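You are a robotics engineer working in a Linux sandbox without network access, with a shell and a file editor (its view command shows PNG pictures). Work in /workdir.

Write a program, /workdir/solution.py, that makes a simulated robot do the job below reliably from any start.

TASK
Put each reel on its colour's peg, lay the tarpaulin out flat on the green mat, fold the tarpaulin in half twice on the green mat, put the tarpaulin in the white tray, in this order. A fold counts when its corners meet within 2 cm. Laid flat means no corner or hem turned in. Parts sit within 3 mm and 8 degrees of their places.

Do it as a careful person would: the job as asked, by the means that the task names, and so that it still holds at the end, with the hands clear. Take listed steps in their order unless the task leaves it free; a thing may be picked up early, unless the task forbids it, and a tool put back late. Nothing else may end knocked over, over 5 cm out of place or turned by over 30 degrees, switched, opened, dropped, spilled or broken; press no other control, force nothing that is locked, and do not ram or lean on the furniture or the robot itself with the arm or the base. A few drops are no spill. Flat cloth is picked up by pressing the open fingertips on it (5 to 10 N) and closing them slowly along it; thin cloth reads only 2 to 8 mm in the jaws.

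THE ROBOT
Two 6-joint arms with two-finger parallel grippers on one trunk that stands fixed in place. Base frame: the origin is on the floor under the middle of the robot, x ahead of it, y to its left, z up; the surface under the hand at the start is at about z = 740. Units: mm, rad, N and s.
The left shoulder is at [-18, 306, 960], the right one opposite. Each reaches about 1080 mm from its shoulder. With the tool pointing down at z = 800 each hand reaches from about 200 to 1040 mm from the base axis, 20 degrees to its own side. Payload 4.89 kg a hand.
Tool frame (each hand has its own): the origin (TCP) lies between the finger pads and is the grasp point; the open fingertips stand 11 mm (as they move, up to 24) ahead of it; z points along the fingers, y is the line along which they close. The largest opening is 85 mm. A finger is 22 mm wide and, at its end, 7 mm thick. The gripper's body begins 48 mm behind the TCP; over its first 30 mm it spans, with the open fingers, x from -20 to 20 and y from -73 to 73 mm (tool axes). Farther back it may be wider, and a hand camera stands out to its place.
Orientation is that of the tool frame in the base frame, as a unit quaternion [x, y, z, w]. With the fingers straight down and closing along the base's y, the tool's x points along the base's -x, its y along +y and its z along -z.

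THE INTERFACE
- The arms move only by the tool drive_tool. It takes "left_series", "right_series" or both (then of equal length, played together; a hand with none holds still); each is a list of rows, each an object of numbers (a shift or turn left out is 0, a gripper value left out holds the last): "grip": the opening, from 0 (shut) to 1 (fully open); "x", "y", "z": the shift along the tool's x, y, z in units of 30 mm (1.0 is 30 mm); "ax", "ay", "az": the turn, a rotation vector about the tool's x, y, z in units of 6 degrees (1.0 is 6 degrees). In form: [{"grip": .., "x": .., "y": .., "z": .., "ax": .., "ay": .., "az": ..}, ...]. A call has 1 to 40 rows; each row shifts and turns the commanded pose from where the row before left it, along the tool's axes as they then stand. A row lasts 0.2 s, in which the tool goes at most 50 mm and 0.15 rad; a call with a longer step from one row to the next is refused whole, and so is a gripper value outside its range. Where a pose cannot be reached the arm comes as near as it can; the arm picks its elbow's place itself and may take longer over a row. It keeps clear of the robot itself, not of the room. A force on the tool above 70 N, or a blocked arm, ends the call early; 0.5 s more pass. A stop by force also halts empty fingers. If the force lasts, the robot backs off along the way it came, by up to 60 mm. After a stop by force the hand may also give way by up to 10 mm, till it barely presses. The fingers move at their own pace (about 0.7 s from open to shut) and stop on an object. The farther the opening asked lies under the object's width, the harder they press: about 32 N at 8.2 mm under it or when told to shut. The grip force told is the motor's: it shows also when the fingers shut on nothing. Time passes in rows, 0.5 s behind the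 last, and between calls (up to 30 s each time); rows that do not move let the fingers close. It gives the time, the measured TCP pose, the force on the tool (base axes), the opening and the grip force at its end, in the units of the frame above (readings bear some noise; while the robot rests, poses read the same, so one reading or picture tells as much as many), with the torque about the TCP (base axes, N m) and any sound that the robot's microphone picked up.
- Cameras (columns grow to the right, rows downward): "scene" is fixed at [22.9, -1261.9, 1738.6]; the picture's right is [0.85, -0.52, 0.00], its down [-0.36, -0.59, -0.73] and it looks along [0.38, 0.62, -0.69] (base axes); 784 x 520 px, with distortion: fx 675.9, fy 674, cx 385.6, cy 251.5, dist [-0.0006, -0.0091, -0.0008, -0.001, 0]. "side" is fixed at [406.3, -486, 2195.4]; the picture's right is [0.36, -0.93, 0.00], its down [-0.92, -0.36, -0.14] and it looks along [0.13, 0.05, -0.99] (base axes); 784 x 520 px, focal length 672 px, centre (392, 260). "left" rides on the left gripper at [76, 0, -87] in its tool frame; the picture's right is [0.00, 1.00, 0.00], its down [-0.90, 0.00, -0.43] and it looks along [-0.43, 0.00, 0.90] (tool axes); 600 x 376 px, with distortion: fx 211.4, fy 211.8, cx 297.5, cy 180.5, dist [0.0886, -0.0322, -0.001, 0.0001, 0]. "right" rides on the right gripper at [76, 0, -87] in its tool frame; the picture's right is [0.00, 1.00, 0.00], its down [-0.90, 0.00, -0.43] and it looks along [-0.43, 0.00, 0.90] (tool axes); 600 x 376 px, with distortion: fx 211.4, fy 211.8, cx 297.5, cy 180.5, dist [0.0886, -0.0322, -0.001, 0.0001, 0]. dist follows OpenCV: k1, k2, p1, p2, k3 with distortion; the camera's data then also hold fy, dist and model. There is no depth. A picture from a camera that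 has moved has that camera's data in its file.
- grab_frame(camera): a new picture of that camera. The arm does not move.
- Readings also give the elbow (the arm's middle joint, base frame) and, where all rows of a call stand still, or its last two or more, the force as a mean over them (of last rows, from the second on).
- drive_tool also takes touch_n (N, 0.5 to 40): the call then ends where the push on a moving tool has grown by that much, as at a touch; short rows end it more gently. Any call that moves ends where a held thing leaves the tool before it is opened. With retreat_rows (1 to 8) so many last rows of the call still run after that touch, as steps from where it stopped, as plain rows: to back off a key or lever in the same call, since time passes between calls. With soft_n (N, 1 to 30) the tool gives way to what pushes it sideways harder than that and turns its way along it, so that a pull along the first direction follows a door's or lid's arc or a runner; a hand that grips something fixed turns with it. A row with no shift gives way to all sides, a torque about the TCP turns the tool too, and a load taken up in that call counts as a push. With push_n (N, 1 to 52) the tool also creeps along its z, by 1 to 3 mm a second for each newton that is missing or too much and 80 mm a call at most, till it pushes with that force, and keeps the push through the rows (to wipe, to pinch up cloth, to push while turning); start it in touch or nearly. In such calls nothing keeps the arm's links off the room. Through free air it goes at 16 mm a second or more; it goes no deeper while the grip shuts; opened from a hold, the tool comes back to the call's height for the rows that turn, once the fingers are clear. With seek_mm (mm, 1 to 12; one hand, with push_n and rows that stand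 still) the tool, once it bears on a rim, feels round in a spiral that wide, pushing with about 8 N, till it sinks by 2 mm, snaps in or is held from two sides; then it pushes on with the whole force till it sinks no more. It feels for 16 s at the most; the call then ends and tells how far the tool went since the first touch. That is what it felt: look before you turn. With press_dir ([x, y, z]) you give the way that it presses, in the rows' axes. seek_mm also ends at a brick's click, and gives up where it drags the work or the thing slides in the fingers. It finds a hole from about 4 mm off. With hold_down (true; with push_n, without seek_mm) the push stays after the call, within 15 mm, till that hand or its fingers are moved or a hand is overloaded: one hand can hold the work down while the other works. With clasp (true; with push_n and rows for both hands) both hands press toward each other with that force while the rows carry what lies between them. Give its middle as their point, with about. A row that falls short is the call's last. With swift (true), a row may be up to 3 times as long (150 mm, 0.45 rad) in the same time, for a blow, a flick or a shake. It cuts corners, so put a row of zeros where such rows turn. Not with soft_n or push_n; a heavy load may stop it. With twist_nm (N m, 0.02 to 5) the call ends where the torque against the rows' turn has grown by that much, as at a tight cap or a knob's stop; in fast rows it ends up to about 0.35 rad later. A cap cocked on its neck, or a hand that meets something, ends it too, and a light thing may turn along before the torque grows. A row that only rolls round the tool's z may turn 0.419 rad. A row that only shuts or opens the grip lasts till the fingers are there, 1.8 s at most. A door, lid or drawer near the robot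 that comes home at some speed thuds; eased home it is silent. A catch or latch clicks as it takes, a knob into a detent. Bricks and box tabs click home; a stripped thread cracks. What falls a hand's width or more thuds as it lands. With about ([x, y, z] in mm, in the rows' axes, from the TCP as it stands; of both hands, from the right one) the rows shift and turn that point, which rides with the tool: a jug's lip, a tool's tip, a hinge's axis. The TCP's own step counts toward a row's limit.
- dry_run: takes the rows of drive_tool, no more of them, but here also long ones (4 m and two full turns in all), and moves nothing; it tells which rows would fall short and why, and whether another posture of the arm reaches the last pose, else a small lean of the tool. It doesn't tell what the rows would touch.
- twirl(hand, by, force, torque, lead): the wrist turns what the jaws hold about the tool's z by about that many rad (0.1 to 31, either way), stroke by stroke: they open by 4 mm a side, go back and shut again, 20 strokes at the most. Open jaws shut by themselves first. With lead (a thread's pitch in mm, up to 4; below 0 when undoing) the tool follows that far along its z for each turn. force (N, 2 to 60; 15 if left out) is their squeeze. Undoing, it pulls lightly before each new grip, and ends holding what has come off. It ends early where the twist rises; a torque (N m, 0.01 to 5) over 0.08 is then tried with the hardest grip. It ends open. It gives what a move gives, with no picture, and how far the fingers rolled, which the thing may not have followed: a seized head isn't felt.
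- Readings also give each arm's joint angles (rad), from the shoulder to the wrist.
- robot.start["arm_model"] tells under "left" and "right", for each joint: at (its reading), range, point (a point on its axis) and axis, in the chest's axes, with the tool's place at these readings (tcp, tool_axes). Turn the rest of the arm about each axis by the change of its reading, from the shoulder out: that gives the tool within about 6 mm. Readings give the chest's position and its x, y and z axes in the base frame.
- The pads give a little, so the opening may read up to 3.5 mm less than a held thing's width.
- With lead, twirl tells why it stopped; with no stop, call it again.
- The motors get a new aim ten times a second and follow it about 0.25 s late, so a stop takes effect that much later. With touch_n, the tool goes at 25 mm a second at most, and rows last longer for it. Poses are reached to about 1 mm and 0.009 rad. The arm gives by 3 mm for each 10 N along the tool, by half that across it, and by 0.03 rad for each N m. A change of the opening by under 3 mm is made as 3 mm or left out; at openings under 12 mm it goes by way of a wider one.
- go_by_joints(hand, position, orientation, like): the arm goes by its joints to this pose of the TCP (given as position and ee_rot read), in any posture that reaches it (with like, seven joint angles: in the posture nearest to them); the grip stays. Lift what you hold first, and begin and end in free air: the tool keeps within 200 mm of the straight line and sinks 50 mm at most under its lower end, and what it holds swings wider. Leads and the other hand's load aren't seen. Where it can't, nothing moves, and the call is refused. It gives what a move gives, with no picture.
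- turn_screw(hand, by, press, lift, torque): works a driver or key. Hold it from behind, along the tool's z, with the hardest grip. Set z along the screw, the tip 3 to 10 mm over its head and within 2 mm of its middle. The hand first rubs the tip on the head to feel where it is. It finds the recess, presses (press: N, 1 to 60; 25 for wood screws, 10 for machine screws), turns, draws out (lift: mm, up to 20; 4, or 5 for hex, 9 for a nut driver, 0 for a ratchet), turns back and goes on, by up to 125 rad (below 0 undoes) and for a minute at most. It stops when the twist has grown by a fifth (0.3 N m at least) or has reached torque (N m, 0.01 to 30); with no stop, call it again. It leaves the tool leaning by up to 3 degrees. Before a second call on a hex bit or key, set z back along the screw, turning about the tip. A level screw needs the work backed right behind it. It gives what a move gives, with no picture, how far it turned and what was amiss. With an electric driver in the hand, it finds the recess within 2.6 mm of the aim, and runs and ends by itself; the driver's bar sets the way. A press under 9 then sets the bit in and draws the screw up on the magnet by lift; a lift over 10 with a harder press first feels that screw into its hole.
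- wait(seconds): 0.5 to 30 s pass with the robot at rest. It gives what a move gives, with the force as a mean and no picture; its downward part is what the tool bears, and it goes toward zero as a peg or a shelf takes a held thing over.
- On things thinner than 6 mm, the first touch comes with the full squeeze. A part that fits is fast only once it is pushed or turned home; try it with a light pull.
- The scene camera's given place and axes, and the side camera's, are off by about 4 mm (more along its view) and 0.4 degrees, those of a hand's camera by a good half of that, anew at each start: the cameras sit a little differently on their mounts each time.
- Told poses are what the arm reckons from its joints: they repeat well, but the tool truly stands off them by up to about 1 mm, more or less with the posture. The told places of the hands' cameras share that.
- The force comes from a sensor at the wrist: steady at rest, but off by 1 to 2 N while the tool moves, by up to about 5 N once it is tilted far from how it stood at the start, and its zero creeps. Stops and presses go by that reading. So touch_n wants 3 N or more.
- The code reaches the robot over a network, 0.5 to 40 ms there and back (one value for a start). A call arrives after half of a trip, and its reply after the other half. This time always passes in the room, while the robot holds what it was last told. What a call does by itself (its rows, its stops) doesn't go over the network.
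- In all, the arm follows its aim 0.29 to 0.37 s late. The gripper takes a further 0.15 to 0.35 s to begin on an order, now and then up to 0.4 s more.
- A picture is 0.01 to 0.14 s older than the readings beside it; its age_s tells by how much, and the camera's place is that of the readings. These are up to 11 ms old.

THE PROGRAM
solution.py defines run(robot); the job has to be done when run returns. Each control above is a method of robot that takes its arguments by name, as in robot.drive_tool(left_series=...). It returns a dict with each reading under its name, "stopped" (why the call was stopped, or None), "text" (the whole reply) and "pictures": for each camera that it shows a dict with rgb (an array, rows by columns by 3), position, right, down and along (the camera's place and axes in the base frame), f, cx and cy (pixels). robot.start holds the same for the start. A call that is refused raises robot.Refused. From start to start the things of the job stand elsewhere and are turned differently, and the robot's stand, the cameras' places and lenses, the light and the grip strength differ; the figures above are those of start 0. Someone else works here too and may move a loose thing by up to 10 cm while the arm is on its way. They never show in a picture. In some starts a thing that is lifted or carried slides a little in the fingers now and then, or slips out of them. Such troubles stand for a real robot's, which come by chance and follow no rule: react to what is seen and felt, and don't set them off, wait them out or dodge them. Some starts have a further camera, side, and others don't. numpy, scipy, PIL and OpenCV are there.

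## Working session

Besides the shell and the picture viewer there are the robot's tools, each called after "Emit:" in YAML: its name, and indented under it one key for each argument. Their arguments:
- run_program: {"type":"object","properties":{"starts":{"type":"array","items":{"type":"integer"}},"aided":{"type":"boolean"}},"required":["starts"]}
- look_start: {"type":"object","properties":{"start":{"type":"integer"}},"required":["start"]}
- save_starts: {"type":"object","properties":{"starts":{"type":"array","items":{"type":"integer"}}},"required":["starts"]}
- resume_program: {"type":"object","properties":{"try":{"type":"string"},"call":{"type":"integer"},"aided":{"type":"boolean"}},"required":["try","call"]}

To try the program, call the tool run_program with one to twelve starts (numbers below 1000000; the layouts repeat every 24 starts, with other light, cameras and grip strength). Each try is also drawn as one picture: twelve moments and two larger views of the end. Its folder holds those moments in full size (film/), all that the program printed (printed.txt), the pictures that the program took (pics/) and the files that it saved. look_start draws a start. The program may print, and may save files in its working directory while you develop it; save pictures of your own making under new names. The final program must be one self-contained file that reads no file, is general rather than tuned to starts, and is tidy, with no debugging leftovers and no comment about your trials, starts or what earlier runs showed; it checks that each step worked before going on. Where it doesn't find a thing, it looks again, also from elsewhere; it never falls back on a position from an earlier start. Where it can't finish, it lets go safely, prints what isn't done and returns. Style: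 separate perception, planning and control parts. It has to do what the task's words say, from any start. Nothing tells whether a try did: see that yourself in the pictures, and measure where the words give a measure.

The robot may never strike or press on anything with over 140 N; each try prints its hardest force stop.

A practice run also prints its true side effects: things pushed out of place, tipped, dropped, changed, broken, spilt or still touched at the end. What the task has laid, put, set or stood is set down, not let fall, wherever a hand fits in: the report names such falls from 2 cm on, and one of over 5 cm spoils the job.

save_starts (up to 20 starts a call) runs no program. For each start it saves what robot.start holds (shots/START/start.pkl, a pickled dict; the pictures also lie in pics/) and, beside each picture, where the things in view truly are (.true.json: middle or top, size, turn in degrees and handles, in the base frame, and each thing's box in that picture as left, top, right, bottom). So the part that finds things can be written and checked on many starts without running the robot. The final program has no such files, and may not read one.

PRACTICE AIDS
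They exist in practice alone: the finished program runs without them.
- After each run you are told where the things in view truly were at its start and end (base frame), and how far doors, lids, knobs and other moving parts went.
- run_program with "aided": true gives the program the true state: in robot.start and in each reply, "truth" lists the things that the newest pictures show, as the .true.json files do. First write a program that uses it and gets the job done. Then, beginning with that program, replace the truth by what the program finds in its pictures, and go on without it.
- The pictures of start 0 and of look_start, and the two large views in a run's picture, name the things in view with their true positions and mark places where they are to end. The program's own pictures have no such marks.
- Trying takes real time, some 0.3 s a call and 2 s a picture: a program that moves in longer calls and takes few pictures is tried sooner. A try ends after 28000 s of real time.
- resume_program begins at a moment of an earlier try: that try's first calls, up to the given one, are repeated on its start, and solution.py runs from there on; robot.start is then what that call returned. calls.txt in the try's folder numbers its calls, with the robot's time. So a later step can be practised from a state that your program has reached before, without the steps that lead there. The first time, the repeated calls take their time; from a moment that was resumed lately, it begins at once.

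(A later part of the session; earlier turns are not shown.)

```bash
cd /workdir; cat dev/src/b_perception.py dev/src/z_harness.py
```

```text
# ======================================================================
# Perception
# ======================================================================

Blob = namedtuple('Blob', 'centre area outline surround')
Tray = namedtuple('Tray', 'outline bay')
Sheet = namedtuple('Sheet', 'rect corners outline fill')


def greenness(rgb):
    return (rgb[..., 1] - np.maximum(rgb[..., 0], rgb[..., 2])) / rgb.max(-1)


class View:
    """One picture with the geometry of its camera."""

    def __init__(self, camera, picture):
        self.rgb = np.asarray(picture['rgb'], np.float32) / 255
        self.position = np.array(picture['position'], float)
        self.axes = np.array([picture['right'], picture['down'], picture['along']], float)
        self.matrix = np.array([[picture['f'], 0, picture['cx']],
                                [0, picture.get('fy', picture['f']), picture['cy']],
                                [0, 0, 1]], float)
        self.distortion = np.array(picture.get('dist', np.zeros(5)), float)
        self.finger_slope = 0.12 if camera in HANDS else math.inf
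        coarse = cv2.resize(self.rgb, None, fx=0.25, fy=0.25, interpolation=cv2.INTER_AREA) + 1e-3
        mat = coarse[greenness(coarse) > 0.12]
        self.mat_brightness = float(np.percentile(mat[:, 1], 65)) if len(mat) > 400 else 0.31
        self.mat_greenness = float(np.median(greenness(mat))) if len(mat) > 400 else 0.28

    def remounted(self, mount):
        """This view with its camera shifted (mm) and turned (mrad) along its own axes."""
        view = copy.copy(self)
        view.position = self.position + mount[:3] @ self.axes
        view.axes = turn(mount[3:] / 1000) @ self.axes
        return view

    def project(self, points):
        """Pixels of the points, and whether each is in the picture and clear of the fingers."""
        local = (points - self.position) @ self.axes.T
        depth = np.maximum(local[..., 2], 1e-3)
        x, y = np.clip(local[..., 0] / depth, -2, 2), np.clip(local[..., 1] / depth, -2, 2)
        k1, k2, p1, p2, k3 = self.distortion
        r2 = x * x + y * y
        radial = 1 + r2 * (k1 + r2 * (k2 + r2 * k3))
        bent = np.stack([x * radial + 2 * p1 * x * y + p2 * (r2 + 2 * x * x),
                         y * radial + 2 * p2 * x * y + p1 * (r2 + 2 * y * y)], -1)
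        pixels = bent * self.matrix.diagonal()[:2] + self.matrix[:2, 2]
        inside = np.all((pixels > 1) & (pixels < np.array(self.rgb.shape[1::-1]) - 2), -1)
        return pixels, inside & (r2 < 2.4) & (y < self.finger_slope)

    def sample(self, points):
        """Colours at a grid of points, and whether each point is seen."""
        pixels, seen = self.project(points)
        colours = cv2.remap(self.rgb, np.float32(pixels), None, cv2.INTER_CUBIC)
        return np.clip(colours, 1e-3, 1), seen

    def on_plane(self, pixels, z):
        flat = cv2.undistortPointsIter(np.float64(pixels).reshape(-1, 1, 2), self.matrix, self.distortion,
                                       None, None, (cv2.TERM_CRITERIA_COUNT, 20, 0)).reshape(-1, 2)
        rays = np.column_stack([flat, np.ones(len(flat))]) @ self.axes
        return self.position + rays * ((z - self.position[2]) / rays[:, 2])[:, None]


class TopView:
    """A view laid out on a level plane, in cells of step mm."""

    def __init__(self, view, area, z, step=1.0):
        a, b = (np.arange(-half, half, step) for half in area.size / 2)
        self.step = step
        self.mat_greenness = view.mat_greenness
        self.points = area.at(a[:, None, None], b[None, :, None], z)
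        colours, self.seen = view.sample(self.points)
        self.rgb = cv2.GaussianBlur(colours, (0, 0), 0.8) / view.mat_brightness

    def mask(self, colour):
        red, green, blue = np.moveaxis(self.rgb, -1, 0)
        bright = self.rgb.max(-1)
        saturation = 1 - self.rgb.min(-1) / bright
        if colour == 'green':
            found = (greenness(self.rgb) > 0.12) & (green - red > 0.27 * bright) & (bright > 0.3)
        elif colour == 'vivid green':
            found = (greenness(self.rgb) > self.mat_greenness + 0.1) & (bright > 0.45)
        elif colour == 'blue':
            found = (blue - green > 0.11 * bright) & (blue - red > 0.2 * bright) & (bright < 2.2)
        elif colour == 'red':
            found = red - np.maximum(green, blue) > 0.5 * bright
        elif colour == 'yellow':
            found = (np.minimum(red, green) - blue > 0.42 * bright) & (red > 0.85 * green)
        else:
            found = (bright < 0.68) & (saturation < 0.33)
        return found & self.seen

    def blobs(self, mask, least_area, gap=3.0, speck=3.0):
        """The patches of mask, largest first, with gaps closed and specks removed."""
        mask = np.uint8(mask)
        for operation, size in ((cv2.MORPH_CLOSE, gap), (cv2.MORPH_OPEN, speck)):
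            mask = cv2.morphologyEx(mask, operation, self._disc(size))
        found = []
        for contour in cv2.findContours(mask, cv2.RETR_EXTERNAL, cv2.CHAIN_APPROX_NONE)[0]:
            if cv2.contourArea(contour) * self.step ** 2 < least_area:
                continue
            inside = cv2.drawContours(np.zeros_like(mask), [contour], 0, 1, -1)
            ring = (cv2.dilate(inside, self._disc(14)) > cv2.dilate(inside, self._disc(6))) & self.seen
            found.append(Blob(centre=self.points[inside > 0].mean(0),
                              area=inside.sum() * self.step ** 2,
                              outline=self.points[contour[:, 0, 1], contour[:, 0, 0]],
                              surround=np.median(self.rgb[ring].min(-1)) if ring.any() else 0.0))
        return sorted(found, key=lambda blob: -blob.area)

    def _disc(self, diameter):
        cells = 2 * int(diameter / self.step / 2) + 1
        return cv2.getStructuringElement(cv2.MORPH_ELLIPSE, (cells, cells))


def find_mat(views):
    """The mat, with v pointing to the end at which the tarpaulin lies, and the tarpaulin's middle."""
    tops = [TopView(view, Rect((600, 0), 0.0, (1400, 2200)), MAT_Z, 3.0) for view in views]
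    green = tops[0].blobs(np.any([top.mask('green') for top in tops], 0), 50000, gap=15, speck=30)
    blue = tops[0].blobs(np.any([top.mask('blue') for top in tops], 0), 15000, speck=15)
    if not green or not blue:
        return None
    seen = Rect.around(green[0].outline)
    tarp = min(blue, key=lambda blob: apart(blob.centre, seen.centre) / blob.area).centre
    seen = seen.facing(-left_of(tarp - seen.centre))
    a, b = seen.local(green[0].outline).T
    near, far = (np.median(a[side * a > seen.size[0] / 2 - 25]) for side in (-1, 1))
    end = np.median(b[b < 25 - seen.size[1] / 2])
    return Rect(seen.at((near + far) / 2, end + MAT_SIZE[1] / 2), seen.angle, MAT_SIZE), tarp


def round_patches(view, area, colour, z):
    """Patches of this colour that have about the size of a reel or of a peg's disc."""
    top = TopView(view, area, z, 1.5)
    shades = ('vivid green', 'green') if colour == 'green' else (colour,)
    patches = [patch for shade in shades for patch in top.blobs(top.mask(shade), 350, gap=7, speck=8)]
    return [patch for patch in patches if patch.area < 2400 and Rect.around(patch.outline).size.max() < 75]


def find_pegs(view, area):
    """Rough places of the pegs: the patch of each colour that has the whitest surroundings."""
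    pegs = {}
    for colour in COLOURS:
        patches = round_patches(view, area, colour, TRAY_FLOOR_Z + 4)
        best = max(patches, key=lambda patch: patch.surround, default=None)
        if best is None or best.surround < 1.1:
            return None
        pegs[colour] = best.centre
    places = np.array(list(pegs.values()))
    row = np.sort(Rect.around(places).size)
    return pegs if row[0] < 20 and row[1] < TRAY_SIZE[1] else None


def find_reel(view, area, colour, pegs):
    """Rough place of the reel of this colour, if it is seen off the pegs."""
    patches = [patch for patch in round_patches(view, area, colour, MAT_Z + REEL_HEIGHT / 2)
               if apart(patch.centre, pegs[colour]) > 25]
    best = max(patches, key=lambda patch: patch.area / Rect.around(patch.outline).size.max() ** 2, default=None)
    return None if best is None else best.centre


def find_circle(view, guess, radius):
    """Centre and rim pixels of a level circle that lies within a few mm of guess, or None."""
    angles = np.linspace(0, 2 * math.pi, 72, endpoint=False)
    spokes = np.array([heading(angle) for angle in angles])
    centre = guess
    for slack in (6.0, 2.5):
        radii = np.arange(radius - slack, radius + slack, 0.1)
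        points = centre + spokes[:, None] * radii[None, :, None]
        colours, seen = view.sample(points)
        edges = np.linalg.norm(gaussian_filter1d(colours, 6, axis=1, order=1, mode='nearest'), axis=-1)
        rim = points[np.arange(len(angles)), edges.argmax(1)][seen.all(1)]
        if len(rim) < 50:
            return None
        fit = least_squares(lambda c, rim=rim: np.linalg.norm(rim[:, :2] - c[:2], axis=1) - c[2],
                            [*centre[:2], radius], loss='cauchy', f_scale=0.3)
        centre = at_height(fit.x, guess[2])
    on_rim = abs(fit.fun) < 0.7
    if on_rim.sum() < 42 or abs(fit.x[2] - radius) > 1.3:
        return None
    return centre, view.project(rim[on_rim])[0]


def find_round_top(view, guess, colour, radius, reach):
    """Like find_circle, for a round face of this colour within reach of guess."""
    patches = round_patches(view, Rect(guess, 0.0, (2 * reach + 60,) * 2), colour, guess[2])
    patch = min(patches, key=lambda patch: apart(patch.centre, guess), default=None)
    if patch is None or apart(patch.centre, guess) > reach:
        return None
    return find_circle(view, patch.centre, radius)


def fit_mount(sightings):
    """The camera's error on its mount that makes views of the same discs agree, and the discs' places.

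    Each sighting is (view, colour, rough centre, rim pixels).
    """
    rough = {colour: centre[:2] for _, colour, centre, _ in sightings}
    colours = list(rough)

    def misfit(x):
        centres = dict(zip(colours, x[7:].reshape(-1, 2)))
        rims = [np.linalg.norm(view.remounted(x[:6]).on_plane(pixels, TRAY_FLOOR_Z)[:, :2] - centres[colour], axis=1)
                - x[6] for view, colour, _, pixels in sightings]
        return np.concatenate(rims + [x[:3] / 2, x[3:6] / 4])

    x = least_squares(misfit, np.concatenate([np.zeros(6), [DISC_RADIUS], *rough.values()])).x
    return x[:6], {colour: at_height(centre, TRAY_FLOOR_Z) for colour, centre in zip(colours, x[7:].reshape(-1, 2))}


def reel_is_seated(view, peg, colour):
    """Whether, seen from aslant, the reel shows beyond its disc just as far as a seated one does."""
    away = unit(at_height(peg - view.position, 0.0))
    slope = apart(peg, view.position) / (view.position[2] - TRAY_FLOOR_Z - REEL_HEIGHT)
    shares = []
    for height in (REEL_HEIGHT, REEL_HEIGHT + 14 / slope):
        far_side = Rect(peg + away * (REEL_RADIUS - 5), bearing(away), (4, 12))
        shares.append(TopView(view, far_side, TRAY_FLOOR_Z + height).mask(colour).mean())
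    return shares[0] > 0.5 > shares[1]


def find_tray(view, pegs):
    """The tray, which extends from the row of pegs to the side that is white."""
    places = np.array([at_height(place, 0.0) for place in pegs.values()])
    middle = places.mean(0)
    row = np.linalg.svd(places - middle)[2][0]

    def whiteness(way):
        top = TopView(view, Rect(middle + 100 * way, bearing(way), (80, 140)), TRAY_FLOOR_Z, 4.0)
        return np.median(top.rgb[top.seen].min(-1)) if top.seen.any() else 0.0

    way = max((left_of(row), -left_of(row)), key=whiteness)
    if whiteness(way) < 1.2:
        return None
    return Tray(Rect(middle + PEGS_TO_TRAY * way, bearing(way), TRAY_SIZE),
                Rect(middle + PEGS_TO_BAY * way, bearing(way), BAY_SIZE))


def find_sheet(view, expected, z):
    """The tarpaulin near the expected rectangle, with its axes named as those of that rectangle."""
    top = TopView(view, expected.grown(170), z)
    patches = top.blobs(top.mask('blue'), 6000, gap=5, speck=0)
    if not patches:
        return None
    outline = patches[0].outline
    rect = Rect.around(outline).facing(expected.u)
    local = rect.local(outline)
    corners = []
    for signs in ((-1, -1), (1, -1), (1, 1), (-1, 1)):
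        outward = local @ signs
        corners.append(outline[outward > outward.max() - 1].mean(0))
    corners = np.array(corners)
    along_u = (corners[1] + corners[2] - corners[0] - corners[3]) / 2
    along_v = (corners[2] + corners[3] - corners[0] - corners[1]) / 2
    rect = Rect(corners.mean(0), bearing(along_u - left_of(along_v)), (length(along_u), length(along_v)))
    return Sheet(rect, corners, outline, patches[0].area / rect.size.prod())




# ---------------------------------------------------------------- dev harness
import time as _time, traceback as _tb, pickle as _pk
np.set_printoptions(precision=1, suppress=True, linewidth=200)
_STARTS = [(555,-81),(559,399),(459,456),(562,486),(453,476),(442,472),(488,478),(481,432),(565,346),(635,371),(571,491),(631,499),(443,407),(504,473),(480,364),(618,452),(569,317),(485,430),(555,294),(427,363),(548,463),(434,354),(480,447),(593,432)]
def log(*a):
    with open('log.txt', 'a') as f: print(*a, file=f)
class _Robot:
    def __init__(s, r):
        s.r = r; s.start = r.start; s.Refused = r.Refused; s.truth = r.start.get('truth'); s.n = 0; s.t0 = _time.time(); s.clock = 0
    def __getattr__(s, k):
        f = getattr(s.r, k)
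        def call(**kw):
            s.n += 1
            r = f(**kw)
            s.clock = r.get('clock', s.clock)
            if r.get('truth'): s.truth = r['truth']
            hs = [h for h in HANDS if f'{h}_series' in kw]
            if k == 'grab_frame': log(f'  #{s.n} grab {kw["camera"]}')
            else: log(f'  #{s.n} t{s.clock} r{_time.time()-s.t0:.0f} {len(kw[hs[0]+"_series"]) if hs else k} rows', {a: b for a, b in kw.items() if 'series' not in a}, *[(h[0], r[h+'_position'], r[h+'_force'], r[h+'_opening']) for h in hs], ('STOP ' + r['stopped'][:150]) if r.get('stopped') else '')
            return r
        return call
    def thing(s, name):
        return next((t for t in s.truth or [] if t['name'] == name), None)
def _tarp(R, tag):
    t = R.thing('tarpaulin')
    if not t: return
    c = np.array(t['own_corners'])
    g = {f'{i}{j}': (c[i]-c[j]).round().astype(int).tolist() for i in range(4) for j in range(i+1, 4) if np.linalg.norm(c[i]-c[j]) < 100}
    log('TARP', tag, c.astype(int).tolist(), 'top', t['top_z'], 'open', t['lies_open'], g, 'MAX', round(max([np.linalg.norm(v) for v in g.values()] + [0]), 1))
def _after(cls, name, fn):
    old = getattr(cls, name)
    def new(self, *a, **k):
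        r = old(self, *a, **k); fn(self, r, *a, **k); return r
    setattr(cls, name, new)
def _before(cls, name, fn):
    old = getattr(cls, name)
    def new(self, *a, **k):
        fn(self, *a, **k); return old(self, *a, **k)
    setattr(cls, name, new)
def _rect(r): return f'[{r.centre[:2]} {math.degrees(r.angle):.1f} {r.size}]'
def _m(job, r, exp):
    log('SHEET', job.folds_done, _rect(job.sheet.rect), 'exp', _rect(exp), job.sheet.corners[:, :2].round().astype(int).tolist(), f'fill {job.sheet.fill:.3f}')
    _tarp(job.rig.robot, f'f{job.folds_done}')
_after(Job, 'measure', _m)
_after(Job, 'survey', lambda j, r: log('SURVEY mat', _rect(j.space.mat), 'limit', round(j.space.limit), 'bay', _rect(j.tray.bay), 'tray', _rect(j.tray.outline), {k: v[:2] for k, v in j.reels.items()}))
_after(Job, 'calibrate', lambda j, r, h: log('CALIB', h, j.rig.mounts[h], {k: v[:2] for k, v in j.pegs.items()}))
def _tk(rig, hand, pose):
    t = [x['centre'] for x in rig.robot.truth or [] if 'reel' in x['name'] and apart(x['centre'], pose.p) < 20]
    log('TAKE', hand, pose.p, np.degrees(yaw_and_lean(pose.R)[0]).round(), 'true', t)
_before(Rig, 'take_reel', _tk)
_after(Rig, 'seat_reel', lambda rig, r, hand, pose: log('SEAT', r, pose.p, rig.pose(hand).p - pose.p))
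_before(Rig, 'slide', lambda rig, p: log('SLIDE', p.hand, p.poses[0].p, p.poses[-1].p, _rect(p.result)))
def _pn(rig, r, p):
    log('PINCH', r, {h: (p.spots[h][:2], round(math.degrees(yaw_and_lean(p.axes[h])[0])), (yaw_and_lean(p.axes[h])[1][:2]*10).round(), rig.opening(h), rig.tips(h) - p.spots[h]) for h in p.spots}, 'dir', round(math.degrees(bearing(p.direction)), 1), np.array(p.track)[[2, -1], 0])
    if WATCH:
        rig.view('scene'); _tarp(rig.robot, 'pinched')
_after(Rig, 'pinch', _pn)
WATCH = True
def _cr(rig, r, paths):
    if not WATCH: return
    if len(paths) > 1 and len(paths['left']) == 1: return
    if len(paths) > 1 and len(paths['left']) == 2: rig.view('left'); rig.view('right')
    rig.view('side' if 'side' in rig.robot.start['pictures'] and len(paths) == 1 else 'scene'); _tarp(rig.robot, 'hang' if len(next(iter(paths.values()))) == 2 else 'down')
_after(Rig, 'carry', _cr)
_after(Rig, 'tauten', lambda rig, r, spots: log('TAUT', length(r['left']), rig.force('left'), rig.force('right')))
_print = print
def print(*a, **k):
    _print(*a, **k)
    if 'file' not in k: log('PRINT', *a)
_run = run
def run(robot):
    k = min(range(24), key=lambda i: apart(_STARTS[i], robot.start['left_position']))
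    v = variant(k); globals().update(v)
    log('LAYOUT', k, v, _time.strftime('%H:%M:%S'))
    R = _Robot(robot)
    try: (globals().get('experiment') or _run)(R)
    except Exception: log('CRASH', _tb.format_exc()); _print('CRASH')
    log('END', _time.strftime('%H:%M:%S'), R.clock)
```

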